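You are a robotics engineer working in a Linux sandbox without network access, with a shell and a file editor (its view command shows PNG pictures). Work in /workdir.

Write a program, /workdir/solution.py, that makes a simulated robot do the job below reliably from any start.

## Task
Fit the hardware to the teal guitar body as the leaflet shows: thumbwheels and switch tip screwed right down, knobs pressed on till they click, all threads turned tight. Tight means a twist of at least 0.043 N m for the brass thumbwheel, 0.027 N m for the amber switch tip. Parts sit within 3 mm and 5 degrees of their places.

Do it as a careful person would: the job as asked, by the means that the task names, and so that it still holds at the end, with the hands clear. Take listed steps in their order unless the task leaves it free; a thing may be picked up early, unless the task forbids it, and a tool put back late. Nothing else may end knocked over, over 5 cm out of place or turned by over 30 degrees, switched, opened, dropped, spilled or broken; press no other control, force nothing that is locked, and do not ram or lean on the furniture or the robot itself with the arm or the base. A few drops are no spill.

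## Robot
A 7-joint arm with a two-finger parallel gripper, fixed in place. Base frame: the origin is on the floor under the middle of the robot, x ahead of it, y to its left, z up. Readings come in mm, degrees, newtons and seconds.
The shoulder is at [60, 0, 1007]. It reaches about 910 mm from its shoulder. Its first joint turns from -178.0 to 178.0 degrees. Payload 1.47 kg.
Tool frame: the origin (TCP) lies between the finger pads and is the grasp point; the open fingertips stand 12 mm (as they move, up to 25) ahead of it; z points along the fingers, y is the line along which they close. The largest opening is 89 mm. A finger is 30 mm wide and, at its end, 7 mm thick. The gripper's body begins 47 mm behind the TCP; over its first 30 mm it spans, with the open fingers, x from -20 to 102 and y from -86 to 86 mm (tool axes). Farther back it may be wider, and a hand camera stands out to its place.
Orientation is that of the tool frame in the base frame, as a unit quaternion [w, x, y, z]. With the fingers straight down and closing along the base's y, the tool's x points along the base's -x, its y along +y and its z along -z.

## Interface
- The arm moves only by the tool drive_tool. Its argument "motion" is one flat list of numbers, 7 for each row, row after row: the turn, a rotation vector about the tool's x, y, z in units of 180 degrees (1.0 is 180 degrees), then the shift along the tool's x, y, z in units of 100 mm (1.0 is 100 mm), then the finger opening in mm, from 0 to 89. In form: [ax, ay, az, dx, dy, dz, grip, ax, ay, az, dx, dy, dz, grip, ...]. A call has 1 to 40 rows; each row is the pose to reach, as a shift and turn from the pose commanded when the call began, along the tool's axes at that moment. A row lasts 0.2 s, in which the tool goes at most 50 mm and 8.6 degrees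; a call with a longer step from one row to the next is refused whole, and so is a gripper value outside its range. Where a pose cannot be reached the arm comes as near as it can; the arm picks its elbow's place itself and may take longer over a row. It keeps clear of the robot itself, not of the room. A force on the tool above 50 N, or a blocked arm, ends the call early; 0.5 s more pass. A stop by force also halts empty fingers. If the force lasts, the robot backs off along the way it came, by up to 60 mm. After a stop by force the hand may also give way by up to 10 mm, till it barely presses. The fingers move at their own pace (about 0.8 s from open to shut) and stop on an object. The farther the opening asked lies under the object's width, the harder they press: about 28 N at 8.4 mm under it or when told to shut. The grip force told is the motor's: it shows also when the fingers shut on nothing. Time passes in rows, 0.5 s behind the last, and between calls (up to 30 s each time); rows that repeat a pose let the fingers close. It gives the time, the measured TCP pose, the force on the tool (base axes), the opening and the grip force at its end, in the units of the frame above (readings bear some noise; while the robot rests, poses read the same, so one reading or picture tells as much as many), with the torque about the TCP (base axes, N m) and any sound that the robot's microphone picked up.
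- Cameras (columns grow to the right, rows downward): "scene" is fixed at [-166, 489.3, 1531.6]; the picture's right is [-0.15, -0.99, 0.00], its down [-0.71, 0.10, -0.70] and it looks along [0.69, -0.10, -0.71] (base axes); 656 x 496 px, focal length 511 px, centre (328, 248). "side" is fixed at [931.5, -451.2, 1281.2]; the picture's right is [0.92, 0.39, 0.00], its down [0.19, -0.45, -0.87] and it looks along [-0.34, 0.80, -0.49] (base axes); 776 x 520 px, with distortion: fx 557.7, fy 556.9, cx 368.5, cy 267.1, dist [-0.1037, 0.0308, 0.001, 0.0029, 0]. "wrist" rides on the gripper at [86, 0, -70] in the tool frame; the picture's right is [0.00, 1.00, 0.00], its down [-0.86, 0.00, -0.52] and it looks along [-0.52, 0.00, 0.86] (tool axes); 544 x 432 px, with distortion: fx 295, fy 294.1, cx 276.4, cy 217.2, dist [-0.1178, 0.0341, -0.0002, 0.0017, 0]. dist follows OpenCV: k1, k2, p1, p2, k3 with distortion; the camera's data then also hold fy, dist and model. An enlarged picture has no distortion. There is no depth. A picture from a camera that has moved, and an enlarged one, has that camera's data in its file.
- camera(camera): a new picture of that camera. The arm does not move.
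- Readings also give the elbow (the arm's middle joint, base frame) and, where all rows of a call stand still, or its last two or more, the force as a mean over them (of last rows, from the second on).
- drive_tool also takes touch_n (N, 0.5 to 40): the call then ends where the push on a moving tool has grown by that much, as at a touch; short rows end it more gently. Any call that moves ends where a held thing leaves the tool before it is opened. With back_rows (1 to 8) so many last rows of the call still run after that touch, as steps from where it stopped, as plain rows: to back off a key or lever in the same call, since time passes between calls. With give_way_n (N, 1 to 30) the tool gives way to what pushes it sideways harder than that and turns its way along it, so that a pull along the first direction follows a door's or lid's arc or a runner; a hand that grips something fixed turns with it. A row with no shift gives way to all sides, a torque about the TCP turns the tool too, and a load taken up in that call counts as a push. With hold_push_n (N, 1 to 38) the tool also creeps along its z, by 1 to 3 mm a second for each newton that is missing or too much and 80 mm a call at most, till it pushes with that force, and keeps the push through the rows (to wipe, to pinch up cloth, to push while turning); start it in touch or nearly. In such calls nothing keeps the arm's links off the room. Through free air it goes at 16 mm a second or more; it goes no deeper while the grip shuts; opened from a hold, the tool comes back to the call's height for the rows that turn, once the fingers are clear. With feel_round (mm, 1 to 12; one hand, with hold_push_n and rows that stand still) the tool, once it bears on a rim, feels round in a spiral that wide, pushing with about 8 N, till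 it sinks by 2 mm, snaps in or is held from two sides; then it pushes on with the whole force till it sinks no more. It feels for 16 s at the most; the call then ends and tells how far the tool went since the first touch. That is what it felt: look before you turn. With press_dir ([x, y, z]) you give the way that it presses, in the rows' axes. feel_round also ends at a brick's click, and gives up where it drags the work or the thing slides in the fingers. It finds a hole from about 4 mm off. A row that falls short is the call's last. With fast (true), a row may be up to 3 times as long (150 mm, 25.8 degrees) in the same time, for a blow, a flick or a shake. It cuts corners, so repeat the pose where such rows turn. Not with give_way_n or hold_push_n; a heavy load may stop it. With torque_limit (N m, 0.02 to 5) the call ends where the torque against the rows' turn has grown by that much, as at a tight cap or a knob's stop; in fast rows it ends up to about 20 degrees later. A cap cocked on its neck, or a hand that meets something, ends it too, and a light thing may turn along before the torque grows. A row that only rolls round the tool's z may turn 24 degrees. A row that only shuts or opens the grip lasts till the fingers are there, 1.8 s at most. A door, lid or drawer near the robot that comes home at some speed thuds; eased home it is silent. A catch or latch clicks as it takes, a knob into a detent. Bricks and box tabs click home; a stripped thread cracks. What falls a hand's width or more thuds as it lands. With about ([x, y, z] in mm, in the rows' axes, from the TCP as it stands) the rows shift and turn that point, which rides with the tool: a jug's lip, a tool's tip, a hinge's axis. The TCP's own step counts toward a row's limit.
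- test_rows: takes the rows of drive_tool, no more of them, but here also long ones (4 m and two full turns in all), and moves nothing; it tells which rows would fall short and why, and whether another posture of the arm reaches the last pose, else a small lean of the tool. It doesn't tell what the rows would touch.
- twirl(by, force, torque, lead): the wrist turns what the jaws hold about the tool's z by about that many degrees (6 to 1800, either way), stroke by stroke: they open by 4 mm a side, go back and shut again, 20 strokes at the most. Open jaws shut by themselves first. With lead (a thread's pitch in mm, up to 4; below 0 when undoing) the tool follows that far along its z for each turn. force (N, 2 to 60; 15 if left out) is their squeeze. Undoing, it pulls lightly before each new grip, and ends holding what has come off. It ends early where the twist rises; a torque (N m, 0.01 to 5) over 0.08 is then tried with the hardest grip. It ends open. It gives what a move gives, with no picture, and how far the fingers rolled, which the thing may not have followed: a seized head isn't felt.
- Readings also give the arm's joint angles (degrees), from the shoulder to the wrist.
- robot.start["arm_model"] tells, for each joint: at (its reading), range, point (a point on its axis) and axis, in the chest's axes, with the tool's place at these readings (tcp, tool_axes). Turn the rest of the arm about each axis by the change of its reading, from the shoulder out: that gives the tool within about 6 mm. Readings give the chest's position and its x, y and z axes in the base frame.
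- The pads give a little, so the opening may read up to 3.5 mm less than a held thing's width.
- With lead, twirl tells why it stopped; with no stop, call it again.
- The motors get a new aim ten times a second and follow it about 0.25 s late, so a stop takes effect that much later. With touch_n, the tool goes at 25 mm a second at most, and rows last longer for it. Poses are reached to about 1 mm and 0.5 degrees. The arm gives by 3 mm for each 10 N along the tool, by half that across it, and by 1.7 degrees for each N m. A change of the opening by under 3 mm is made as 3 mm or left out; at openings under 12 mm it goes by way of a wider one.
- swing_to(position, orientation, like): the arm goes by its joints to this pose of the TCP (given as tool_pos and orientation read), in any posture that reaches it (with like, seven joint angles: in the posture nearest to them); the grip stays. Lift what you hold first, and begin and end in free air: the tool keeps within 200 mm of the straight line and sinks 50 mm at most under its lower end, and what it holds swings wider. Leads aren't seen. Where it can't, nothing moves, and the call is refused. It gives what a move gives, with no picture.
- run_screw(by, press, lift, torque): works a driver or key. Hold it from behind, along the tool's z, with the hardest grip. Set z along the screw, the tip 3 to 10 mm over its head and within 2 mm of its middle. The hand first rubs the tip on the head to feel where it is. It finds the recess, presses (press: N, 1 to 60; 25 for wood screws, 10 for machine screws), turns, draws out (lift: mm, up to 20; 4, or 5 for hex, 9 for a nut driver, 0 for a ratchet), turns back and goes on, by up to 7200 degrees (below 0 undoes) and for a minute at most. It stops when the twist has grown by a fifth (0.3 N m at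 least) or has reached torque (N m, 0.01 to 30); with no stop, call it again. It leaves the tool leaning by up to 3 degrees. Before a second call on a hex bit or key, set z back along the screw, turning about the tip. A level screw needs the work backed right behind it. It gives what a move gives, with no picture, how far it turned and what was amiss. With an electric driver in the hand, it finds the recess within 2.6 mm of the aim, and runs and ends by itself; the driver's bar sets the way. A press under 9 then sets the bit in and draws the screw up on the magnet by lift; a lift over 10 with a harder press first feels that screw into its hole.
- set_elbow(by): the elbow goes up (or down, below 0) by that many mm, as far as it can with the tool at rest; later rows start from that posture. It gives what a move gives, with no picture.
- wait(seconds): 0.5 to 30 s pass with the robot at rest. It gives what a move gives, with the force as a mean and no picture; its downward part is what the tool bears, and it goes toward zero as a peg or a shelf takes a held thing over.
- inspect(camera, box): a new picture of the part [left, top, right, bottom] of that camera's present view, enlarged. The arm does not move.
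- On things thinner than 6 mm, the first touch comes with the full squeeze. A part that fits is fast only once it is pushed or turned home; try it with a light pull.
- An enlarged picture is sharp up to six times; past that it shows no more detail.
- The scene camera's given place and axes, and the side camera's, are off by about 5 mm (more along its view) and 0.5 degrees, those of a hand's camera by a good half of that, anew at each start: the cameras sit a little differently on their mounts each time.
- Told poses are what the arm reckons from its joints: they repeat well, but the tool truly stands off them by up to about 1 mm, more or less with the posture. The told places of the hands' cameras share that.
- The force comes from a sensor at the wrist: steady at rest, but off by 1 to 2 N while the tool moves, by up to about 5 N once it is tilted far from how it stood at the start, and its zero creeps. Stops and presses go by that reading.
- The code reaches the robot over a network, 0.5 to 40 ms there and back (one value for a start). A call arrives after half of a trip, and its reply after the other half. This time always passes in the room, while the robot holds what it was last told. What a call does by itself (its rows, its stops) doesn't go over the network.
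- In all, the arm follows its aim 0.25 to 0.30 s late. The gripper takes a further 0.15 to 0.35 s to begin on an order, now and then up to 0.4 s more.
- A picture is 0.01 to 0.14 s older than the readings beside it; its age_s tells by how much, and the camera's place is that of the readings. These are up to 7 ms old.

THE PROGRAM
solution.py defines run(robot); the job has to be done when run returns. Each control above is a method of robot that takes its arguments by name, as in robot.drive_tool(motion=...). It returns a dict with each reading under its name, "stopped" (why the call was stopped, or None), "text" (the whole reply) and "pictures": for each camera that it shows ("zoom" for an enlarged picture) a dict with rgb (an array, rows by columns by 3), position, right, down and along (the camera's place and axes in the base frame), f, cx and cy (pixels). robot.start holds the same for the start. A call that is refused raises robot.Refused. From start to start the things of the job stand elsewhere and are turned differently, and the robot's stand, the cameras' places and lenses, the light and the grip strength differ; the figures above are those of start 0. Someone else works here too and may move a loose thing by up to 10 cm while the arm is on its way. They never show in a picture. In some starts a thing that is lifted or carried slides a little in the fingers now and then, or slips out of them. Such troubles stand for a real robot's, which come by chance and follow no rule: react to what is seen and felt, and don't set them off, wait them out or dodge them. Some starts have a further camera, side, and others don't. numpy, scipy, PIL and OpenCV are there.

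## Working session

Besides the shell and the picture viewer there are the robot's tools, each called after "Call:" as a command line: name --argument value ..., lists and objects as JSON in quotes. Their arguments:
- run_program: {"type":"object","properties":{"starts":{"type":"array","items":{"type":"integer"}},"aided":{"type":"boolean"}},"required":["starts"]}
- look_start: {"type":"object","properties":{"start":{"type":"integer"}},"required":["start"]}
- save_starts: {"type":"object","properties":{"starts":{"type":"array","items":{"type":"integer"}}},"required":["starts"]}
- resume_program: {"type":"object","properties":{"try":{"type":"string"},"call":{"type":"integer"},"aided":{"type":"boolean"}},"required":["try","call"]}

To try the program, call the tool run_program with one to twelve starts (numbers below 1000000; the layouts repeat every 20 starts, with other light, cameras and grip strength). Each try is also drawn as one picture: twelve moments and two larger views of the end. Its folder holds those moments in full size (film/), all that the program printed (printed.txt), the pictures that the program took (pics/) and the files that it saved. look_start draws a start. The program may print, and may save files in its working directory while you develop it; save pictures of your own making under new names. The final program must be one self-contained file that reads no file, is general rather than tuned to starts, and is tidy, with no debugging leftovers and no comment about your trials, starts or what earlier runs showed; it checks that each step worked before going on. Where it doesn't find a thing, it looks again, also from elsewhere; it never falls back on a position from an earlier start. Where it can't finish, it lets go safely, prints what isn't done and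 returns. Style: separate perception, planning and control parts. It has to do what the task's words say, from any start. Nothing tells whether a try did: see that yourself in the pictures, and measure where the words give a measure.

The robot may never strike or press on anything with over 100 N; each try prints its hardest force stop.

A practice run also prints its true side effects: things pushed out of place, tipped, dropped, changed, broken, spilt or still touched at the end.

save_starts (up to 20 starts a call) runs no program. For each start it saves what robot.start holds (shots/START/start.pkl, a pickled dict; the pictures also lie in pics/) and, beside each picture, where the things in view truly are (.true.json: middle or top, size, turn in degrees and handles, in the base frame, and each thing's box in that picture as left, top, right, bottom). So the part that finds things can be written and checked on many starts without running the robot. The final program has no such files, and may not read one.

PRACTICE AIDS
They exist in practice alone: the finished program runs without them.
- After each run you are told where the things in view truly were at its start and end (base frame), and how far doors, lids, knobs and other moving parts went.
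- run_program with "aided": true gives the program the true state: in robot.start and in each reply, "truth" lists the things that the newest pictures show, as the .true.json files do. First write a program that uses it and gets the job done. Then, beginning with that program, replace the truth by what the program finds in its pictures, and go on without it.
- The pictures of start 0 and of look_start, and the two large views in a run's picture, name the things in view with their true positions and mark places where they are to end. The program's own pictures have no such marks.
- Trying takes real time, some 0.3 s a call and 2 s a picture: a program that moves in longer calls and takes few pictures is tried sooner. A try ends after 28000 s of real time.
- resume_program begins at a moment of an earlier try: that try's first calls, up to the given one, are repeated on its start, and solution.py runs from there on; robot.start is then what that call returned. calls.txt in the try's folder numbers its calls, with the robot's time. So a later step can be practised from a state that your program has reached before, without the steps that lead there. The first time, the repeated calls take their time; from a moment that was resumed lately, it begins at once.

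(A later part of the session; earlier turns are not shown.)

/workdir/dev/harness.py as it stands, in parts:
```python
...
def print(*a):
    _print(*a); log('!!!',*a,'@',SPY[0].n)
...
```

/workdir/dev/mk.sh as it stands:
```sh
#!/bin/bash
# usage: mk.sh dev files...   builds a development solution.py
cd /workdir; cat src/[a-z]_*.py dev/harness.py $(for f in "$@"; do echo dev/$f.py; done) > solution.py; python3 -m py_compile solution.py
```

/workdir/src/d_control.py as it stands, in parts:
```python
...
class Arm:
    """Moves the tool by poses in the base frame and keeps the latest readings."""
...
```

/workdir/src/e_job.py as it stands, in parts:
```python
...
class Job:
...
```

Call:
resume_program --try "049_start124" --call 341 --aided true

```text
start 124: the program ran to its end; ended at 900 s after 112 calls; force stops 0; side effects: none; picture: runs/052_start124/film.png
truly, at the start (base frame, mm): teal guitar body middle [421.0, -123.0, 773.0], turned -88.0 degrees; black bridge pickup middle [490.0, -410.0, 761.0], turned -90.0 degrees; cream pickup ring middle [370.0, -410.0, 752.0], turned -90.0 degrees; gold neck pickup middle [536.0, -487.0, 761.0], turned 63.0 degrees; cream pickup ring middle [311.0, -531.0, 750.0], turned -47.0 degrees; six-saddle bridge middle [478.0, 219.0, 755.0], turned 3.0 degrees; black tailpiece middle [524.0, 222.0, 754.0], turned 3.0 degrees; white control plate middle [332.0, 212.0, 757.0], turned -87.0 degrees; brass thumbwheel middle [432.0, 257.0, 757.0], turned -87.0 degrees; black dome knob middle [383.0, 269.0, 757.0], turned -87.0 degrees; brass thumbwheel middle [436.0, 177.0, 757.0], turned -87.0 degrees; black dome knob middle [386.0, 215.0, 757.0], turned -87.0 degrees; amber switch tip middle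 [389.0, 160.0, 757.0], turned -87.0 degrees; hardware board middle [422.0, 216.0, 750.0], turned -87.0 degrees
truly, at the end (base frame, mm): teal guitar body middle [420.0, -123.0, 773.0], turned -88.0 degrees; black bridge pickup middle [420.0, -109.0, 783.0], turned -88.0 degrees; cream pickup ring middle [423.0, -194.0, 786.0], turned -88.0 degrees; gold neck pickup middle [423.0, -194.0, 783.0], turned 92.0 degrees; cream pickup ring middle [420.0, -109.0, 786.0], turned 92.0 degrees; six-saddle bridge middle [418.0, -58.0, 798.0], turned -88.0 degrees; black tailpiece middle [416.0, -7.0, 791.0], turned -88.0 degrees; white control plate middle [312.0, -32.0, 784.0], turned 92.0 degrees; brass thumbwheel middle [381.0, -58.0, 789.0], turned -124.0 degrees; black dome knob middle [384.0, 269.0, 757.0], turned -87.0 degrees; brass thumbwheel middle [455.0, -56.0, 789.0], turned -127.0 degrees; black dome knob middle [387.0, 214.0, 757.0], turned -87.0 degrees; hardware board middle [423.0, 216.0, 750.0], turned -87.0 degrees
```

```bash
cd /workdir && dev/L 052_start124 0 120 200 | grep -i 'OFFSET\|touch_n=[34]\|g26.0 t.*3r\|3r g26.0 t\|^plan\|^held\|^left\|^check\|!!!' | cut -c1-170 | head -70
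```

```text
check [-0.94 0.15 11.29 -0.73 -2.85 -0.27] 0.16
OFFSET 1.5
plan w32 f-1.0 c2.7 o44/44 p1/0 r83/81 at [310.72 -21.56 822.97]
plan w32 f-1.0 c2.7 o44/44 p1/0 r83/81 at [311.99 -21.34 822.89]
[14] drive 14r g44.0 touch_n=4 t733.5 p[311.9,-21.7,824.5] F[0.1,1.0,0.4] T0.0 w44.1/0.0
[15] drive 3r g26.0 t735.8 p[311.8,-21.7,824.5] F[0.1,1.0,0.7] T0.01 w31.8/27.8
OFFSET -1.0
plan w32 f0.5 c4.3 o44/44 p-0/0 r82/81 at [521.02 -47.41 806.93]
plan w32 f1.0 c5.4 o44/44 p-0/0 r82/81 at [522.33 -47.48 807.31]
[32] drive 14r g44.0 touch_n=4 t767.9 p[522.3,-47.2,806.4] F[0.3,0.9,0.7] T0.0 w44.1/0.1
[33] drive 7r g44.0 touch_n=3 t769.2 p[522.4,-47.1,805.7] F[0.0,0.7,1.1] T0.01 w44.1/0.1 ['stopped in row 4: touch']
[35] drive 3r g26.0 t772.5 p[522.8,-47.2,806.9] F[0.5,0.3,1.7] T0.02 w31.8/27.9
OFFSET 1.0
plan w32 f0.5 c4.3 o44/44 p-0/0 r82/81 at [522.45 -47.35 806.94]
plan w32 f0.5 c4.3 o44/44 p-0/0 r83/81 at [523.7 -47.14 806.92]
[52] drive 14r g44.0 touch_n=4 t803.3 p[523.9,-47.0,808.3] F[0.2,0.8,0.1] T0.01 w43.8/0.1
[53] drive 7r g44.0 touch_n=3 t804.8 p[524.5,-47.2,805.6] F[-0.1,0.7,0.6] T0.01 w43.8/0.0 ['stopped in row 5: touch']
[55] drive 3r g26.0 t808.2 p[524.1,-47.2,807.0] F[0.3,0.4,3.3] T0.01 w31.8/27.2
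OFFSET 0
plan w32 f0.5 c4.3 o44/44 p-0/0 r82/81 at [521.5 -47.86 806.95]
plan w32 f1.0 c5.4 o44/44 p-0/0 r83/81 at [522.97 -47.63 807.29]
[72] drive 14r g44.0 touch_n=4 t838.9 p[523.3,-47.7,806.4] F[0.5,1.1,0.5] T0.01 w43.8/0.0
[73] drive 7r g44.0 touch_n=3 t840.4 p[523.6,-47.8,805.6] F[0.5,0.9,0.4] T0.01 w43.8/0.0 ['stopped in row 5: touch']
[75] drive 3r g26.0 t843.2 p[523.5,-47.7,806.8] F[0.5,1.0,0.2] T0.01 w31.8/27.4
plan w32 f0.5 c4.3 o44/44 p-0/0 r83/81 at [522.26 -47.38 806.92]
plan w32 f1.0 c5.4 o44/44 p-0/0 r83/81 at [523.68 -47.18 807.36]
[92] drive 14r g44.0 touch_n=4 t873.7 p[523.6,-47.5,807.2] F[0.2,0.8,0.6] T0.01 w43.8/0.0
[93] drive 7r g44.0 touch_n=3 t875.0 p[524.0,-47.3,805.6] F[0.2,1.0,0.3] T0.01 w43.8/0.1 ['stopped in row 4: touch']
[95] drive 3r g26.0 t878.3 p[524.3,-47.5,806.7] F[0.1,0.7,2.9] T0.0 w31.8/27.0
held [-1.41 0.13 -0.11 -0.25 -0. -0.37] 0.89 [-1.41 0.1 -0.16 -0.28 0. -0.38] 0.89
[102] drive 3r g26.0 t887.2 p[313.3,-32.5,827.6] F[0.7,0.8,-0.3] T0.0 w31.8/27.5
[103] drive 3r g26.0 t888.3 p[311.7,-32.0,829.0] F[0.2,0.7,-0.3] T0.01 w31.8/27.3
[104] drive 3r g26.0 t889.5 p[312.5,-32.7,827.7] F[0.2,0.8,0.0] T0.01 w31.8/27.0
[105] drive 3r g26.0 t890.6 p[312.5,-32.6,827.8] F[0.2,0.8,0.0] T0.01 w31.8/27.4
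left -0.02 slack 1.1
check [ 0.19 0.98 -0.59 0.18 -0.11 0. ] 0.95
```

```bash
cd /workdir && cat > dev/cap.py <<'EOF'

Job.ATTEMPTS=9
class TimeUp(BaseException): pass
_T0=time.time(); _read=Arm.read
def _capped(self,reply):
    if time.time()-_T0>3600 or time.process_time()>2500: raise TimeUp
    return _read(self,reply)
Arm.read=_capped
_run2=run
def run(robot):
    try: _run2(robot)
    except TimeUp: print('TIME UP')
EOF
dev/mk.sh f1 cap
```

```text
(no output)
```

Call:
run_program --starts '[63,70,76,85]' --aided true

```text
start 63: the program ran to its end; ended at 977 s after 317 calls; force stops 0; side effects: none; picture: runs/053_start63/film.png
truly, at the start (base frame, mm): teal guitar body middle [428.0, 258.0, 773.0], turned -45.0 degrees; black bridge pickup middle [696.0, 140.0, 761.0], turned -86.0 degrees; cream pickup ring middle [556.0, 5.0, 752.0], turned 105.0 degrees; gold neck pickup middle [783.0, 52.0, 761.0], turned -17.0 degrees; cream pickup ring middle [624.0, -109.0, 751.0], turned 154.0 degrees; six-saddle bridge middle [217.0, 519.0, 755.0], turned 43.0 degrees; black tailpiece middle [237.0, 573.0, 754.0], turned 70.0 degrees; white control plate middle [111.0, 419.0, 757.0], turned -47.0 degrees; brass thumbwheel middle [158.0, 518.0, 757.0], turned -47.0 degrees; black dome knob middle [112.0, 496.0, 757.0], turned -47.0 degrees; brass thumbwheel middle [213.0, 459.0, 757.0], turned -47.0 degrees; black dome knob middle [160.0, 439.0, 757.0], turned 71.0 degrees; amber switch tip middle [188.0, 416.0, 757.0], turned -47.0 degrees; pickup board middle [658.0, 21.0, 744.0], turned -45.0 degrees
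truly, at the end (base frame, mm): teal guitar body middle [427.0, 258.0, 773.0], turned -45.0 degrees; black bridge pickup middle [418.0, 268.0, 783.0], turned -45.0 degrees; cream pickup ring middle [557.0, 5.0, 752.0], turned 105.0 degrees; gold neck pickup middle [588.0, 149.0, 778.0], turned 28.0 degrees; cream pickup ring middle [624.0, -109.0, 751.0], turned 154.0 degrees; six-saddle bridge middle [217.0, 519.0, 755.0], turned 43.0 degrees; black tailpiece middle [236.0, 573.0, 754.0], turned 70.0 degrees; white control plate middle [110.0, 419.0, 757.0], turned -47.0 degrees; brass thumbwheel middle [354.0, 278.0, 789.0], turned -69.0 degrees; black dome knob middle [112.0, 496.0, 757.0], turned -47.0 degrees; brass thumbwheel middle [407.0, 330.0, 789.0], turned -45.0 degrees; black dome knob middle [159.0, 439.0, 757.0], turned 71.0 degrees; amber switch tip middle [187.0, 416.0, 757.0], turned -47.0 degrees; pickup board middle [658.0, 21.0, 744.0], turned -45.0 degrees; guitar hardware leaflet middle [693.0, 463.0, 873.0], turned -54.0 degrees
Trying again: (injected) slipped.
Trying again: (injected) slipped.
Trying again: (injected) slipped.
Trying again: (injected) slipped.
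Trying again: the fingers cannot get at the gold pickup.
Trying again: the gold pickup is no longer where it was.
Trying again: the fingers did not close on the part as they should.
Trying again: the gold pickup is no longer where it was.
Trying again: the arm did not get where it was sent.
Trying again: the arm did not get where it was sent.
Trying again: the arm did not get where it was sent.
Trying again: the arm did not get where it was sent.
Stopped: the gold pickup could not be fitted.
Not done: gold pickup, pickup ring, pickup ring, bridge, tailpiece, control plate, switch tip, knob, knob.

start 70: the program ran to its end; ended at 912 s after 502 calls; force stops 0; side effects: none; picture: runs/053_start70/film.png
truly, at the start (base frame, mm): teal guitar body middle [392.0, 294.0, 773.0], turned -45.0 degrees; black bridge pickup middle [643.0, 202.0, 758.0], turned -45.0 degrees; cream pickup ring middle [522.0, 43.0, 751.0], turned 137.0 degrees; gold neck pickup middle [762.0, 75.0, 760.0], turned 103.0 degrees; cream pickup ring middle [669.0, 12.0, 752.0], turned 7.0 degrees; six-saddle bridge middle [148.0, 624.0, 755.0], turned -139.0 degrees; black tailpiece middle [228.0, 595.0, 754.0], turned 45.0 degrees; white control plate middle [92.0, 460.0, 757.0], turned -45.0 degrees; brass thumbwheel middle [136.0, 560.0, 757.0], turned -45.0 degrees; black dome knob middle [91.0, 537.0, 757.0], turned -45.0 degrees; brass thumbwheel middle [192.0, 503.0, 757.0], turned -45.0 degrees; black dome knob middle [130.0, 498.0, 757.0], turned -45.0 degrees; amber switch tip middle [169.0, 459.0, 757.0], turned -45.0 degrees; hardware board middle [155.0, 523.0, 750.0], turned -45.0 degrees
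truly, at the end (base frame, mm): teal guitar body middle [392.0, 293.0, 773.0], turned -45.0 degrees; black bridge pickup middle [382.0, 303.0, 783.0], turned -45.0 degrees; cream pickup ring middle [382.0, 303.0, 786.0], turned 135.0 degrees; gold neck pickup middle [443.0, 243.0, 783.0], turned 136.0 degrees; cream pickup ring middle [443.0, 243.0, 786.0], turned 136.0 degrees; six-saddle bridge middle [345.0, 340.0, 798.0], turned 135.0 degrees; black tailpiece middle [309.0, 374.0, 791.0], turned 135.0 degrees; white control plate middle [262.0, 313.0, 784.0], turned -46.0 degrees; brass thumbwheel middle [371.0, 365.0, 789.0], turned -66.0 degrees; black dome knob middle [91.0, 537.0, 757.0], turned -45.0 degrees; brass thumbwheel middle [319.0, 313.0, 789.0], turned -66.0 degrees; black dome knob middle [129.0, 498.0, 757.0], turned -45.0 degrees; amber switch tip middle [168.0, 459.0, 757.0], turned -45.0 degrees; hardware board middle [155.0, 523.0, 750.0], turned -45.0 degrees
Trying again: (injected) slipped.
Trying again: (injected) slipped.
Trying again: (injected) slipped.
Trying again: (injected) slipped.
Trying again: (injected) slipped.
Trying again: (injected) slipped.
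Trying again: (injected) slipped.
Trying again: (injected) slipped.
Trying again: (injected) slipped.
Trying again: the fingers did not close on the part as they should.
Trying again: the fingers did not close on the part as they should.
Trying again: the fingers cannot get at the control plate.
Trying again: the fingers cannot get at the control plate.
Trying again: the fingers cannot get at the control plate.
Trying again: the fingers cannot get at the control plate.
Trying again: the fingers cannot get at the control plate.
Trying again: the fingers cannot get at the control plate.
Stopped: the control plate could not be fitted.
Not done: control plate, switch tip, knob, knob.

start 76: the program ran to its end; ended at 1383 s after 717 calls; force stops 0; side effects: dome knob is still touched; picture: runs/053_start76/film.png
truly, at the start (base frame, mm): teal guitar body middle [466.0, 94.0, 773.0], turned -89.0 degrees; black bridge pickup middle [552.0, -188.0, 761.0], turned 51.0 degrees; cream pickup ring middle [420.0, -210.0, 752.0], turned -90.0 degrees; gold neck pickup middle [569.0, -288.0, 761.0], turned 144.0 degrees; cream pickup ring middle [469.0, -295.0, 752.0], turned -1.0 degrees; six-saddle bridge middle [543.0, 420.0, 755.0], turned 4.0 degrees; black tailpiece middle [588.0, 423.0, 754.0], turned 4.0 degrees; white control plate middle [397.0, 410.0, 757.0], turned -86.0 degrees; brass thumbwheel middle [496.0, 457.0, 757.0], turned -86.0 degrees; black dome knob middle [448.0, 483.0, 757.0], turned -19.0 degrees; brass thumbwheel middle [501.0, 377.0, 757.0], turned -86.0 degrees; black dome knob middle [450.0, 396.0, 757.0], turned -73.0 degrees; amber switch tip middle [455.0, 359.0, 757.0], turned -86.0 degrees; hardware board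 middle [487.0, 416.0, 750.0], turned -86.0 degrees
truly, at the end (base frame, mm): teal guitar body middle [466.0, 94.0, 773.0], turned -89.0 degrees; black bridge pickup middle [466.0, 107.0, 783.0], turned 91.0 degrees; cream pickup ring middle [467.0, 23.0, 786.0], turned -89.0 degrees; gold neck pickup middle [468.0, 23.0, 783.0], turned 91.0 degrees; cream pickup ring middle [466.0, 106.0, 786.0], turned 91.0 degrees; six-saddle bridge middle [466.0, 160.0, 798.0], turned -89.0 degrees; black tailpiece middle [465.0, 210.0, 791.0], turned -89.0 degrees; white control plate middle [360.0, 186.0, 784.0], turned -90.0 degrees; brass thumbwheel middle [502.0, 160.0, 789.0], turned 83.0 degrees; black dome knob middle [360.0, 186.0, 795.0], turned -33.0 degrees; brass thumbwheel middle [428.0, 159.0, 789.0], turned -87.0 degrees; black dome knob middle [360.0, 236.0, 796.0], turned -62.0 degrees; amber switch tip middle [361.0, 136.0, 799.0], turned 64.0 degrees; hardware board middle [487.0, 416.0, 750.0], turned -86.0 degrees
Trying again: (injected) slipped.
Trying again: (injected) slipped.
Trying again: (injected) slipped.
Trying again: (injected) slipped.
Trying again: (injected) slipped.
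Trying again: (injected) slipped.
Trying again: (injected) slipped.
Trying again: (injected) slipped.
Trying again: (injected) slipped.
Trying again: (injected) slipped.
Trying again: (injected) slipped.
Trying again: (injected) slipped.
TIME UP

start 85: the program ran to its end; ended at 781 s after 366 calls; force stops 0; side effects: none; picture: runs/053_start85/film.png
truly, at the start (base frame, mm): teal guitar body middle [463.0, 223.0, 773.0], turned -45.0 degrees; black bridge pickup middle [759.0, 64.0, 761.0], turned -139.0 degrees; cream pickup ring middle [576.0, -39.0, 752.0], turned -27.0 degrees; gold neck pickup middle [820.0, 11.0, 761.0], turned -32.0 degrees; cream pickup ring middle [736.0, -51.0, 752.0], turned -22.0 degrees; six-saddle bridge middle [253.0, 487.0, 755.0], turned 50.0 degrees; black tailpiece middle [282.0, 522.0, 754.0], turned 50.0 degrees; white control plate middle [159.0, 375.0, 757.0], turned -40.0 degrees; brass thumbwheel middle [194.0, 479.0, 757.0], turned -40.0 degrees; black dome knob middle [151.0, 452.0, 757.0], turned -40.0 degrees; brass thumbwheel middle [255.0, 428.0, 757.0], turned -40.0 degrees; black dome knob middle [194.0, 417.0, 757.0], turned -40.0 degrees; amber switch tip middle [237.0, 371.0, 754.0], turned -124.0 degrees; hardware board middle [217.0, 444.0, 750.0], turned -40.0 degrees
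truly, at the end (base frame, mm): teal guitar body middle [475.0, 211.0, 773.0], turned -45.0 degrees; black bridge pickup middle [759.0, 64.0, 761.0], turned -139.0 degrees; cream pickup ring middle [576.0, -39.0, 752.0], turned -27.0 degrees; gold neck pickup middle [820.0, 11.0, 761.0], turned -32.0 degrees; cream pickup ring middle [736.0, -51.0, 752.0], turned -22.0 degrees; six-saddle bridge middle [253.0, 487.0, 755.0], turned 50.0 degrees; black tailpiece middle [283.0, 522.0, 754.0], turned 50.0 degrees; white control plate middle [159.0, 375.0, 757.0], turned -40.0 degrees; brass thumbwheel middle [454.0, 284.0, 789.0], turned -68.0 degrees; black dome knob middle [152.0, 452.0, 757.0], turned -40.0 degrees; brass thumbwheel middle [445.0, 196.0, 779.0], turned 140.0 degrees; black dome knob middle [194.0, 417.0, 757.0], turned -40.0 degrees; amber switch tip middle [240.0, 370.0, 754.0], turned -35.0 degrees; hardware board middle [217.0, 444.0, 750.0], turned -40.0 degrees; pickup board middle [693.0, -14.0, 744.0], turned -45.0 degrees; guitar hardware leaflet middle [746.0, 456.0, 873.0], turned -58.0 degrees
Trying again: (injected) slipped.
Trying again: the fingers cannot get at the thumbwheel.
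Trying again: the fingers cannot get at the thumbwheel.
Trying again: the thumbwheel is no longer where it was.
Trying again: the thumbwheel is no longer where it was.
Trying again: the thumbwheel is no longer where it was.
Trying again: the fingers cannot get at the thumbwheel.
Trying again: (injected) slipped.
Trying again: the fingers cannot get at the thumbwheel.
Trying again: the fingers cannot get at the thumbwheel.
Stopped: the thumbwheel could not be fitted.
Not done: thumbwheel, black pickup, gold pickup, pickup ring, pickup ring, bridge, tailpiece, control plate, switch tip, knob, knob.
```

```bash
cd /workdir; ls; ls dev src; wc -l src/*.py dev/final_v6.py; diff -r src src_v6; cat dev/final.sh; cat dev/mk.sh; ls runs | tail -20
```

```text
__pycache__
dev
pics
runs
shots
solution.py
src
src_v1
src_v2
src_v3
src_v4
src_v5
src_v6
start0
view
dev:
L
a.py
base.py
cal4.pkl
cands.pkl
cap.py
cases.txt
e0.py
e1.py
e2.py
e3.py
e4.py
e5.py
ed.py
f1.py
f2.py
f3.py
final.sh
final_v5.py
final_v6.py
fp.py
g1.pkl
g1.py
g2.py
geo.py
harness.py
k.py
lib.py
m.py
mk.sh
mont.py
par.sh
r.py
r2.py
s1.py
s2.py
sum.py
t1.py
t10.py
t11.py
t12.py
t13.py
t14.py
t15.py
t16.py
t17.py
t18.py
t19.py
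t2.py
t20.py
t21.py
t22.py
t23.py
t24.py
t25.py
t26.py
t3.py
t30.py
t31.py
t32.py
t33.py
t34.py
t35.py
t36.py
t37.py
t38.py
t39.py
t4.py
t40.py
t41.py
t42.py
t43.py
t44.py
t45.py
t46.py
t47.py
t48.py
t49.py
t5.py
t50.py
t51.py
t52.py
t53.py
t54.py
t55.py
t56.py
t56b.py
t57.py
t58.py
t6.py
t7.py
t8.py
t9.py
tile.py
tr.py
vis0.py
x1.py
x2.py
zs.py

src:
a_geometry.py
b_perception.py
c_planning.py
d_control.py
e_job.py
   527 src/a_geometry.py
   827 src/b_perception.py
   455 src/c_planning.py
   359 src/d_control.py
   436 src/e_job.py
  2567 dev/final_v6.py
  5171 total
diff -r src/c_planning.py src_v6/c_planning.py
140d139
<     shallow: bool = False   # only the very ends of the pads bear on the part
206c205
<                 found.append(Grasp(frame @ tool, hold.width, cost, shallow=not lying and height < 2.4))
---
>                 found.append(Grasp(frame @ tool, hold.width, cost))
diff -r src/d_control.py src_v6/d_control.py
154,160d153
<     def touch_down(self):
<         """Feels for the floor just under the fingertips, so that they get all the hold that a flat part offers."""
<         arm = self.arm
<         start = arm.aim
<         touched = not arm.move(raised(start, -6), stride=1, touch_n=3)
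<         arm.move(raised(arm.aim, 0.7) if touched else start, rest=2)
< 
diff -r src/e_job.py src_v6/e_job.py
230,231d229
<         if transfer.grasp.shallow:
<             self.hand.touch_down()
#!/bin/bash
cd /workdir; cat src/[a-z]_*.py | grep -v '#dev$' > solution.py; python3 -m py_compile solution.py
grep -n 'log(\|show(\|traceback\|#dev' solution.py | grep -v 'shows(' ; awk 'length>120{print FILENAME": "FNR": "length}' solution.py; wc -l solution.py
#!/bin/bash
# usage: mk.sh dev files...   builds a development solution.py
cd /workdir; cat src/[a-z]_*.py dev/harness.py $(for f in "$@"; do echo dev/$f.py; done) > solution.py; python3 -m py_compile solution.py
049_start114
049_start115
049_start116
049_start117
049_start118
049_start119
049_start120
049_start121
049_start122
049_start123
049_start124
049_start125
050_start119
050_start124
051_start124
052_start124
053_start63
053_start70
053_start76
053_start85
```

```bash
cd /workdir; cp dev/final_v6.py solution.py; cat src/c_planning.py
```

```text
# =============================================================================
# Planning
# =============================================================================

def tool_pose(position, yaw, pitch=0.0):
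    """Fingers down, the camera's side toward yaw, and the fingers leaning that way by pitch."""
    return shift(*position) @ turn(z=yaw) @ turn(x=180) @ turn(y=pitch)


def aimed_pose(mount, point, distance, yaw, pitch):
    """The tool's pose at which a camera on this mount has the point in the middle of its picture."""
    pose = tool_pose((0, 0, 0), yaw, pitch)
    return shift(*point - apply(pose @ mount, (0, 0, distance))) @ pose


def camera_side(pose):
    return heading(pose[:3, 1]) + 90


def between(start, end, share):
    """The pose on the straight way from start to end."""
    pose = start @ turn(*share * pose_step(inverse(start) @ end)[3:])
    pose[:3, 3] = start[:3, 3] + share * (end - start)[:3, 3]
    return pose


def straight_rows(start, end, stride=40.0):
    length = np.linalg.norm((end - start)[:3, 3])
    count = int(max(length / stride, turn_between(start, end) / 8)) + 1
    return [between(start, end, (k + 1) / count) for k in range(count)]


def thinned(poses, stride=38.0):
    """Rows along a finely sampled way, after its first pose."""
    rows = [poses[0]]
    for pose, following in zip(poses[1:], poses[2:]):
        if np.linalg.norm((following - rows[-1])[:3, 3]) > stride or turn_between(rows[-1], following) > 8:
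            rows.append(pose)
    return rows[1:] + poses[-1:]


class Kinematics:
    """The arm's joints, from the model that the robot tells."""

    def __init__(self, start):
        model = start['arm_model']
        chest = shift(*start['chest position'])
        chest[:3, :3] = np.array(start['chest axes']).T
        self.zero = np.array(model['at'])
        self.low, self.high = np.array(model['range']).T
        self.points = apply(chest, model['point'])
        self.axes = unit(np.array(model['axis']) @ chest[:3, :3].T)
        self.tool = chest @ shift(*model['tcp'])
        self.tool[:3, :3] = Rotation.from_matrix(
            chest[:3, :3] @ np.array(model['tool_axes']).T).as_matrix()
        self.shoulder = self.points[0]
        self.postures = {}

    def forward(self, joints):
        """The tool's pose, and a point and the direction of each joint's axis."""
        turns = Rotation.from_rotvec(self.axes * (joints - self.zero)[:, None], degrees=True)
        pose, points, axes = np.eye(4), [], []
        for point, axis, matrix in zip(self.points, self.axes, turns.as_matrix()):
            points.append(apply(pose, point))
            axes.append(pose[:3, :3] @ axis)
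            link = shift(*(point - matrix @ point))
            link[:3, :3] = matrix
            pose = pose @ link
        return pose @ self.tool, np.array(points), np.array(axes)

    def bearing(self, position):
        return heading(np.asarray(position) - self.shoulder)

    def roll(self, pose):
        """About the last joint's angle: zero where the camera is on the hand's outer side."""
        return wrap(self.bearing(pose[:3, 3]) - camera_side(pose))

    def drawn_in(self, pose, radius=450.0):
        """The pose, moved toward the robot till it is within the radius."""
        out = (pose[:3, 3] - self.shoulder) * (1, 1, 0)
        return shift(*unit(out) * min(0, radius - np.linalg.norm(out))) @ pose

    def arc(self, start, end, stride=40.0):
        """Rows that lead round the robot, and never roll the wrist toward its stop."""
        polar, leans = [], []
        for pose in (start, end):
            x, y, z = pose[:3, 3]
            radius = np.hypot(x - self.shoulder[0], y - self.shoulder[1])
            polar.append(np.array([radius, self.bearing(pose[:3, 3]), z, self.roll(pose)]))
            leans.append(inverse(tool_pose(pose[:3, 3], camera_side(pose))) @ pose)
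        change = polar[1] - polar[0]
        length = np.linalg.norm(change[:3] * (1, np.radians(max(polar[0][0], polar[1][0])), 1))
        angle = abs(change[1] - change[3]) + np.linalg.norm(pose_step(inverse(leans[0]) @ leans[1]))
        count, poses = int(max(length, 5 * angle) / stride) + 1, []
        for share in np.arange(1, count + 1) / count:
            radius, bearing, z, roll = polar[0] + share * change
            position = apply(shift(*self.shoulder[:2], z) @ turn(z=bearing), (radius, 0, 0))
            poses.append(tool_pose(position, bearing - roll) @ between(*leans, share))
        return poses

    def solve(self, target):
        """Joint angles, elbow up and well inside their ranges, or None."""
        joints = np.array([self.bearing(target[:3, 3]), 20, 0, 80, 0, 70, self.roll(target)])
        low, high = self.low + 8, self.high - 8
        low[3] = 32
        for _ in range(40):
            pose, points, axes = self.forward(joints)
            error = np.r_[(target - pose)[:3, 3] / 300,
                          Rotation.from_matrix(target[:3, :3] @ pose[:3, :3].T).as_rotvec()]
            if np.linalg.norm(error) < 1e-3:
                return joints
            slopes = np.vstack([np.cross(axes, pose[:3, 3] - points).T / 300, axes.T])
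            step = np.degrees(slopes.T @ np.linalg.solve(slopes @ slopes.T + 1e-3 * np.eye(6), error))
            joints = np.clip(joints + step * min(1, 20 / abs(step).max()), low, high)
        return None

    def strain(self, pose):
        """A cost that grows as the wrist nears its stops or straightens; infinite out of reach."""
        key = tuple(np.round(np.r_[pose[:3, 3] / 12, pose[:3, 1:3].ravel() * 12]))
        if key not in self.postures:
            self.postures[key] = self.solve(pose) if abs(self.roll(pose)) < 140 else None
        joints = self.postures[key]
        if joints is None or abs(joints[4]) > 90 or abs(joints[6]) > 152:
            return np.inf
        return 0.4 * (joints[6] / 140) ** 2 + 0.4 * (joints[4] / 75) ** 2 + np.clip((22 - joints[5]) / 12, 0, 3)

    def elbow_sag(self, joints):
        """How far the elbow stands beside the upright plane through the shoulder and the wrist."""
        _, (_, shoulder, _, elbow, _, wrist, _), _ = self.forward(joints)
        return abs((elbow - shoulder) @ unit(np.cross(wrist - shoulder, (0, 0, 1))))


@dataclass
class Grasp:
    tool: np.ndarray    # the tool's pose in the part's frame
    width: float
    cost: float = 0.0
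    shallow: bool = False   # only the very ends of the pads bear on the part


def pad_contact(tool, width, face):
    """The points of a face that the pad covers."""
    x, _, z = apply(inverse(tool), face).T
    end = fingertip_reach(width) - 1.1
    return face[(abs(x) < 14) & (z < end) & (z > end - 28)]


def leaning_hand(pitch, width):
    """The hand closing along x at this pitch, and the corners of its fingertips."""
    tool = tool_pose((0, 0, 0), 90, pitch)
    return tool, apply(tool, box_corners((-15, 15), (0,), (fingertip_reach(width),)))


def standing_tools(kind, hold):
    """The hand at a standing part: leaning, deep or shallow, off the middle; each with its cost."""
    strip = box_corners((0,), np.arange(-60, 61, 2), hold.levels)
    floors = np.arange(-3, hold.heights[1] - 1, 0.5 if hold.heights[1] < 8 else 1.5)
    slides = np.arange(-12, 13, 3) if kind.round else np.arange(-2, 3) * hold.length / 8
    for pitch, floor in itertools.product((0, 15, -15, 30, -30, 42, -42, 55, -55), floors):
        tool, corners = leaning_hand(pitch, hold.width)
        tool = raised(tool, floor - corners[:, 2].min())
        covered = pad_contact(tool, hold.width, strip)
        for slide in slides if len(covered) else ():
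            yield shift(y=slide - covered[:, 1].mean()) @ tool, abs(slide) / 25 + abs(pitch) / 60


def lying_tools(hold):
    """The hand at a round part on its side: a corner of the fingertips reaches toward the floor."""
    radius = hold.width / 2
    gaps = [gap for gap in (0.6, 1.5, 3, 5.5) if gap < radius - 3]
    for side, pitch, gap, height in itertools.product(
            (1, -1), (30, 36, 42, 48, 55, 62, 70, 90), gaps, np.arange(2, 15, 1.5)):
        tool, corners = leaning_hand(side * pitch, hold.width)
        _, y, z = corners.mean(0) if pitch == 90 else corners[(side * corners[:, 1]).argmax()]
        cost = abs(height - np.mean(hold.heights)) / 25 + (gap > 3)
        yield shift(0, side * (radius - gap) - y, height - z) @ tool, cost


def endwise_grasps(kind):
    """Grasps on the two ends of a round part on its side."""
    radius, _, length = kind.shape.high
    for depth, slide in itertools.product((radius - 1, 2.5), (0, -5, 5, -10, 10)):
        tool = shift(slide, depth - fingertip_reach(length), length / 2) @ turn(x=-90)
        yield Grasp(tool, length, 2.5 + abs(slide) / 25 + 1 / depth)


@lru_cache(maxsize=None)
def grasps(kind, lay):
    """The ways to close the fingers on a part in this lay, best first; more contact makes a better grasp."""
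    lying, holds, lays = kind.round and lay in ENDS, kind.holds, [lay]
    if lay in SIDES:
        holds, lays = [Hold(kind.shape.high[2], holds[0].length, (0, holds[0].width))], SIDES
    if lay in ENDS:
        lays = [UPRIGHT] + [UPSIDE_DOWN] * bool(kind.chamfer)
    found = list(endwise_grasps(kind)) if lying and kind.rolls else []
    for hold, floor in itertools.product(holds, lays):
        frame = inverse(kind.lays[floor]) @ turn(z=90 * hold.lengthwise) @ shift(x=hold.offset)
        face = box_corners((0,), np.arange(1 - hold.length / 2, hold.length / 2), hold.levels)
        for tool, cost in lying_tools(hold) if lying else standing_tools(kind, hold):
            contact = pad_contact(tool, hold.width, face)
            length, height = np.ptp(contact, axis=0)[1:] + 0.5 if len(contact) else (0, 0)
            if height > 0.4 and (kind.round or length > 5):
                cost += hold.cost + 4 / min(height, 12) + (0 if kind.round else 6 / length)
                found.append(Grasp(frame @ tool, hold.width, cost, shallow=not lying and height < 2.4))
    return sorted(found, key=lambda grasp: grasp.cost)


def points_down(tool):
    """Whether the fingers point down, and close about level, well enough to work at the table."""
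    return abs(tool[2, 1]) <= 0.6 and tool[2, 2] < -0.05


def way_up(tool):
    """The steepest direction in which the hand can move with its pads in their planes."""
    return unit(np.array([0, 0, 1]) - tool[:3, 1] * tool[2, 1])


def levelled(thing):
    """The part's pose if it did not lean sideways."""
    across, along = unit(thing.pose[:3, 0] * (1, 1, 0)), thing.pose[:3, 1]
    up = unit(np.cross(across, along))
    pose = shift(*thing.middle)
    pose[:3, :3] = np.c_[across, np.cross(up, across), up]
    return pose @ shift(*-thing.kind.shape.middle)


@dataclass
class Stance:
    """The hand round a part."""
    part: np.ndarray
    tool: np.ndarray
    opening: float
    clearance: float    # of the fingertips, over what lies under them
    cost: float


@dataclass
class Transfer:
    grasp: Grasp
    take: Stance
    put: Stance
    staged: bool = False    # the part is only laid down, to be taken again another way

    @property
    def cost(self):
        return self.grasp.cost + self.take.cost + self.put.cost


def staged(transfer):
    return transfer and replace(transfer, staged=True)


class Planner:
    """Finds poses of the hand that are in reach and clear of the relief."""
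    COST_LIMIT = 12.0
    SLACK = 1.5     # a part may be let go this far over where it comes to rest
    STAGES = (-135, 95), (-60, 105), (110, -90), (120, 90)     # free spots on the guitar's top,
    RIM_STAGES = (-162, 0), (-156, 55), (-156, -55)            # and some that a level hand can get at

    def __init__(self, kinematics, relief):
        self.kinematics, self.relief = kinematics, relief

    def stance(self, part, grasp):
        """The hand at the part with as much room as there is; reach is not checked."""
        tool = part @ grasp.tool
        slope = abs(tool[2, 1])
        if not points_down(tool):
            return None
        closed = self.relief.clearance(apply(tool, hand_points(round(grasp.width))), 1)
        if closed < 0.2:
            return None
        way = [shift(*way_up(tool) * height) @ tool for height in ((0, 12, 24) if slope > 0.1 else (0,))]
        stances = []
        for spare, margin, cost in ((12, 3, 0.0), (8, 2, 0.3), (5, 1, 0.8)):
            opening = min(89, round(grasp.width + spare))
            room = min(closed, *(self.relief.clearance(apply(pose, hand_points(opening)), margin)
                                 for pose in way))
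            if room >= 0.2:
                cost += 3 * max(0, -0.2 - tool[2, 0])     # the camera would see things edge-on
                cost += 7 * (tool[2, 2] > -0.4)    # a nearly level hand is the last resort
                cost += 3 * slope + 0.5 * max(0, 1.5 - room) + 0.08 * max(0, 4.5 - room)
                stances.append(Stance(part, tool, opening, room, cost))
        return min(stances, key=lambda stance: stance.cost, default=None)

    def best_stance(self, parts, grasp, limit=np.inf):
        """The cheapest stance under the limit, for a part in any of these poses."""
        best = None
        for part in sorted(parts, key=lambda part: abs(self.kinematics.roll(part @ grasp.tool))):
            stance = self.stance(part, grasp)
            if stance and stance.cost < limit:
                stance.cost += self.kinematics.strain(raised(stance.tool, 60))
                if stance.cost < limit:
                    best, limit = stance, stance.cost
        return best

    def goals(self, kind, pose):
        return [raised(pose, self.SLACK) @ spin for spin in kind.spins]

    def putting(self, held, goal, near=None):
        """The stance for a part as it sits in the hand, turned as it is at near if that can be."""
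        grasp = Grasp(inverse(held.pose), held.width)
        goals = self.goals(held.kind, goal)
        choices = [goals] if near is None else [[min(goals, key=lambda pose: turn_between(pose, near))], goals]
        stances = (self.best_stance([raised(pose, extra) for pose in poses], grasp)
                   for poses in choices for extra in (0, 1.5, 3))
        return next(filter(None, stances), None)

    def transfer(self, kind, start, goals, limit=COST_LIMIT):
        """The best way to take a part at the start and to put it at one of the goals, or None."""
        starts = [start @ spin for spin in kind.spins]
        best = None
        for grasp in grasps(kind, kind.lay(start)):
            if grasp.cost >= limit:
                break
            fitting = [goal for goal in goals if points_down(goal @ grasp.tool)]
            take = fitting and self.best_stance(starts, grasp, limit - grasp.cost)
            put = take and self.best_stance(fitting, grasp, limit - grasp.cost - take.cost)
            if put:
                best = Transfer(grasp, take, put)
                limit = best.cost - 0.1
        return best

    def is_free(self, points, margin):
        """Whether the points lie over a level patch with nothing on it."""
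        return np.ptp(self.relief.under(points, margin)) == 0

    def stages(self, kind, start, guitar):
        """Poses on the guitar's top in which a part could be laid down on its way."""
        for spot in self.STAGES:
            place = guitar @ shift(*spot)
            poses = [place, place @ turn(z=90)]
            if kind.is_lying(start):
                yaw = self.kinematics.bearing(place[:3, 3]) - 90
                poses = [shift(*place[:3, 3]) @ turn(z=yaw + off) @ shift(z=kind.shape.high[0]) @ turn(x=90)
                         for off in (-62, 62, -40, 40, 0)]
            for pose in poses:
                if self.is_free(apply(pose, kind.shape.shell), 6):
                    yield pose

    def turning_over(self, thing, guitar):
        """The next transfer for a wheel that is not right side up, or a knob that is upside down; or None.

        A wheel is let go leaning so that it falls the right way. What is upside down is first laid on its side,
        and before that put where there is room, if need be.
        """
        kind = thing.kind

        def goals(spots, lean, height):
            places = [guitar @ shift(*spot, height) for spot in spots]
            return [place @ turn(z=yaw) @ turn(x=lean) @ shift(*-kind.shape.middle) @ turn(z=spin)
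                    for place in places if self.is_free(apply(place, circle_points(15, 0)), 12)
                    for yaw in range(0, 360, 20) for spin in (0, 180)]

        choices = [] if kind.rolls else [goals(self.STAGES, 45, 11), goals(self.STAGES, 45, 17)]
        choices += [goals(self.STAGES + self.RIM_STAGES * (not kind.rolls), 96, 11.5),
                    goals(self.STAGES, 180, kind.shape.middle[2] + self.SLACK)]
        return next(filter(None, (self.transfer(kind, thing.pose, choice) for choice in choices)), None)

    def laying(self, kind, start, lay, guitar, limit=COST_LIMIT):
        """The transfer of a block into this lay on the guitar's top; onto its end only if it can go on from there."""
        poses = [guitar @ shift(*spot) @ turn(z=yaw) @ kind.lays[lay]
                 for spot in self.STAGES for yaw in range(-90, 91, 30)]
        goals = [goal for pose in poses if self.is_free(apply(pose, kind.shape.shell), 6)
                 and (lay not in ENDS or self.laying(kind, pose, UPRIGHT, guitar, 5))
                 for goal in self.goals(kind, pose)]
        return self.transfer(kind, start, goals, limit)

    def righting(self, thing, guitar):
        """The next transfer for a block that is not right side up, or None.

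        It is stood on end, and then laid down the right way. First it is laid where there is room, if need be.
        """
        kind, lay = thing.kind, thing.kind.lay(thing.pose)
        if lay in ENDS:
            return self.laying(kind, thing.pose, UPRIGHT, guitar)
        limit = 5 if thing.middle[2] < guitar[2, 3] else self.COST_LIMIT
        return self.laying(kind, thing.pose, ENDS[0], guitar, limit) or self.laying(kind, thing.pose, lay, guitar)

    def route(self, thing, seat, guitar):
        """The transfer to the seat or, if that is awkward, to a stage on the way; None if there is neither."""
        kind = thing.kind
        if kind.round and tilt(thing.pose) > (135 if kind.rolls else 45):
            return staged(self.turning_over(thing, guitar))
        if kind.tumbles and kind.lay(thing.pose) != UPRIGHT:
            return staged(self.righting(thing, guitar))
        seats = self.goals(kind, seat)
        direct = self.transfer(kind, thing.pose, seats)
        limit = direct.cost - 1 if direct else np.inf
        if limit < 2.5:
            return direct
        onward = ((self.transfer(kind, stage, seats), stage) for stage in self.stages(kind, thing.pose, guitar))
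        stages = itertools.islice((pair for pair in onward if pair[0]), 5)
        for second, stage in sorted(stages, key=lambda pair: pair[0].cost):
            for start in (thing.pose, levelled(thing)):
                first = self.transfer(kind, start, self.goals(kind, stage))
                if first and first.cost + second.cost < limit:
                    return staged(first)
        return direct

    def shove(self, guitar, point):
        """The shut hand 6 mm off the guitar's flank near the point, and the way to the flank; or None."""
        rim, along = resample(apply(guitar, OUTLINE), 10)
        distances = np.linalg.norm((rim - point)[:, :2], axis=1)
        for k, side in itertools.product(np.argsort(distances), (0, 180)):
            inward = np.cross(along[k], (0, 0, 1))
            tool = tool_pose(rim[k] - 21 * inward + (0, 0, fingertip_reach(0) - 11), heading(inward) + side)
            if distances[k] < 60 and self.relief.clearance(apply(tool, hand_points(0)), 3) > 2 and (
                    self.kinematics.strain(tool) < 2):
                return tool, inward
        return None

    def viewpoint(self, mount, point, distance, yaw=None, slant=0):
        """A pose of the tool from which its camera has the point in the middle, or None.

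        The camera's side is toward yaw if that can be. Each slant gives another direction of view.
        """
        bearing = self.kinematics.bearing(point)
        yaws = [bearing + turned for turned in np.roll((0, 35, -35), -slant)]
        pitches = np.roll((31, 20, 40, 10, 50, 0), -slant)
        choices = [] if yaw is None or abs(wrap(yaw - bearing)) > 70 else [(yaw, 24), (yaw, 31)]
        for limit in (1.0, 4.0):
            for yaw, pitch in choices + list(itertools.product(yaws, pitches)):
                pose = aimed_pose(mount, point, distance, yaw, pitch)
                lift = max(0, 15 - self.relief.clearance(apply(pose, hand_points(89)), 8))
                if lift < 60 and self.kinematics.strain(raised(pose, lift)) < limit:
                    return raised(pose, lift)
        return None

    def leg(self, start, end, points):
        """Rows round the robot that rise as far as these points of the tool's frame need to clear things."""
        poses = [start] + self.kinematics.arc(start, end, 10)
        levels = np.array([pose[2, 3] for pose in poses])
        needed = levels + [10 - self.relief.clearance(apply(pose, points), 6) for pose in poses]
        apart = 10 * abs(np.arange(len(poses))[:, None] - np.arange(len(poses)))
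        ramps = (needed - np.maximum(0, apart - 20)).max(1)
        heights = np.minimum(np.maximum.accumulate(ramps), np.maximum.accumulate(ramps[::-1])[::-1])
        poses = [raised(pose, max(0, rise)) for pose, rise in zip(poses, heights - levels)]
        return straight_rows(start, poses[0], 25) + thinned(poses) + straight_rows(poses[-1], end, 25)

    def way(self, start, end, points):
        """Rows from start to end. What is tall or far out is passed on the robot's side."""
        def trouble(rows):
            climb = max(row[2, 3] for row in rows) - max(start[2, 3], end[2, 3])
            return max(0, climb - 100) + 20 * sum(self.kinematics.strain(row) == np.inf for row in rows[1:-1])

        direct = self.leg(start, end, points)
        if not trouble(direct):
            return direct
        stops = [start, *map(self.kinematics.drawn_in, (start, end)), end]
        for k in (1, 2):
            stops[k] = raised(stops[k], max(0, 10 - self.relief.clearance(apply(stops[k], points), 6)))
        return min(direct, [row for a, b in zip(stops, stops[1:]) for row in self.leg(a, b, points)],
                   key=trouble)
```

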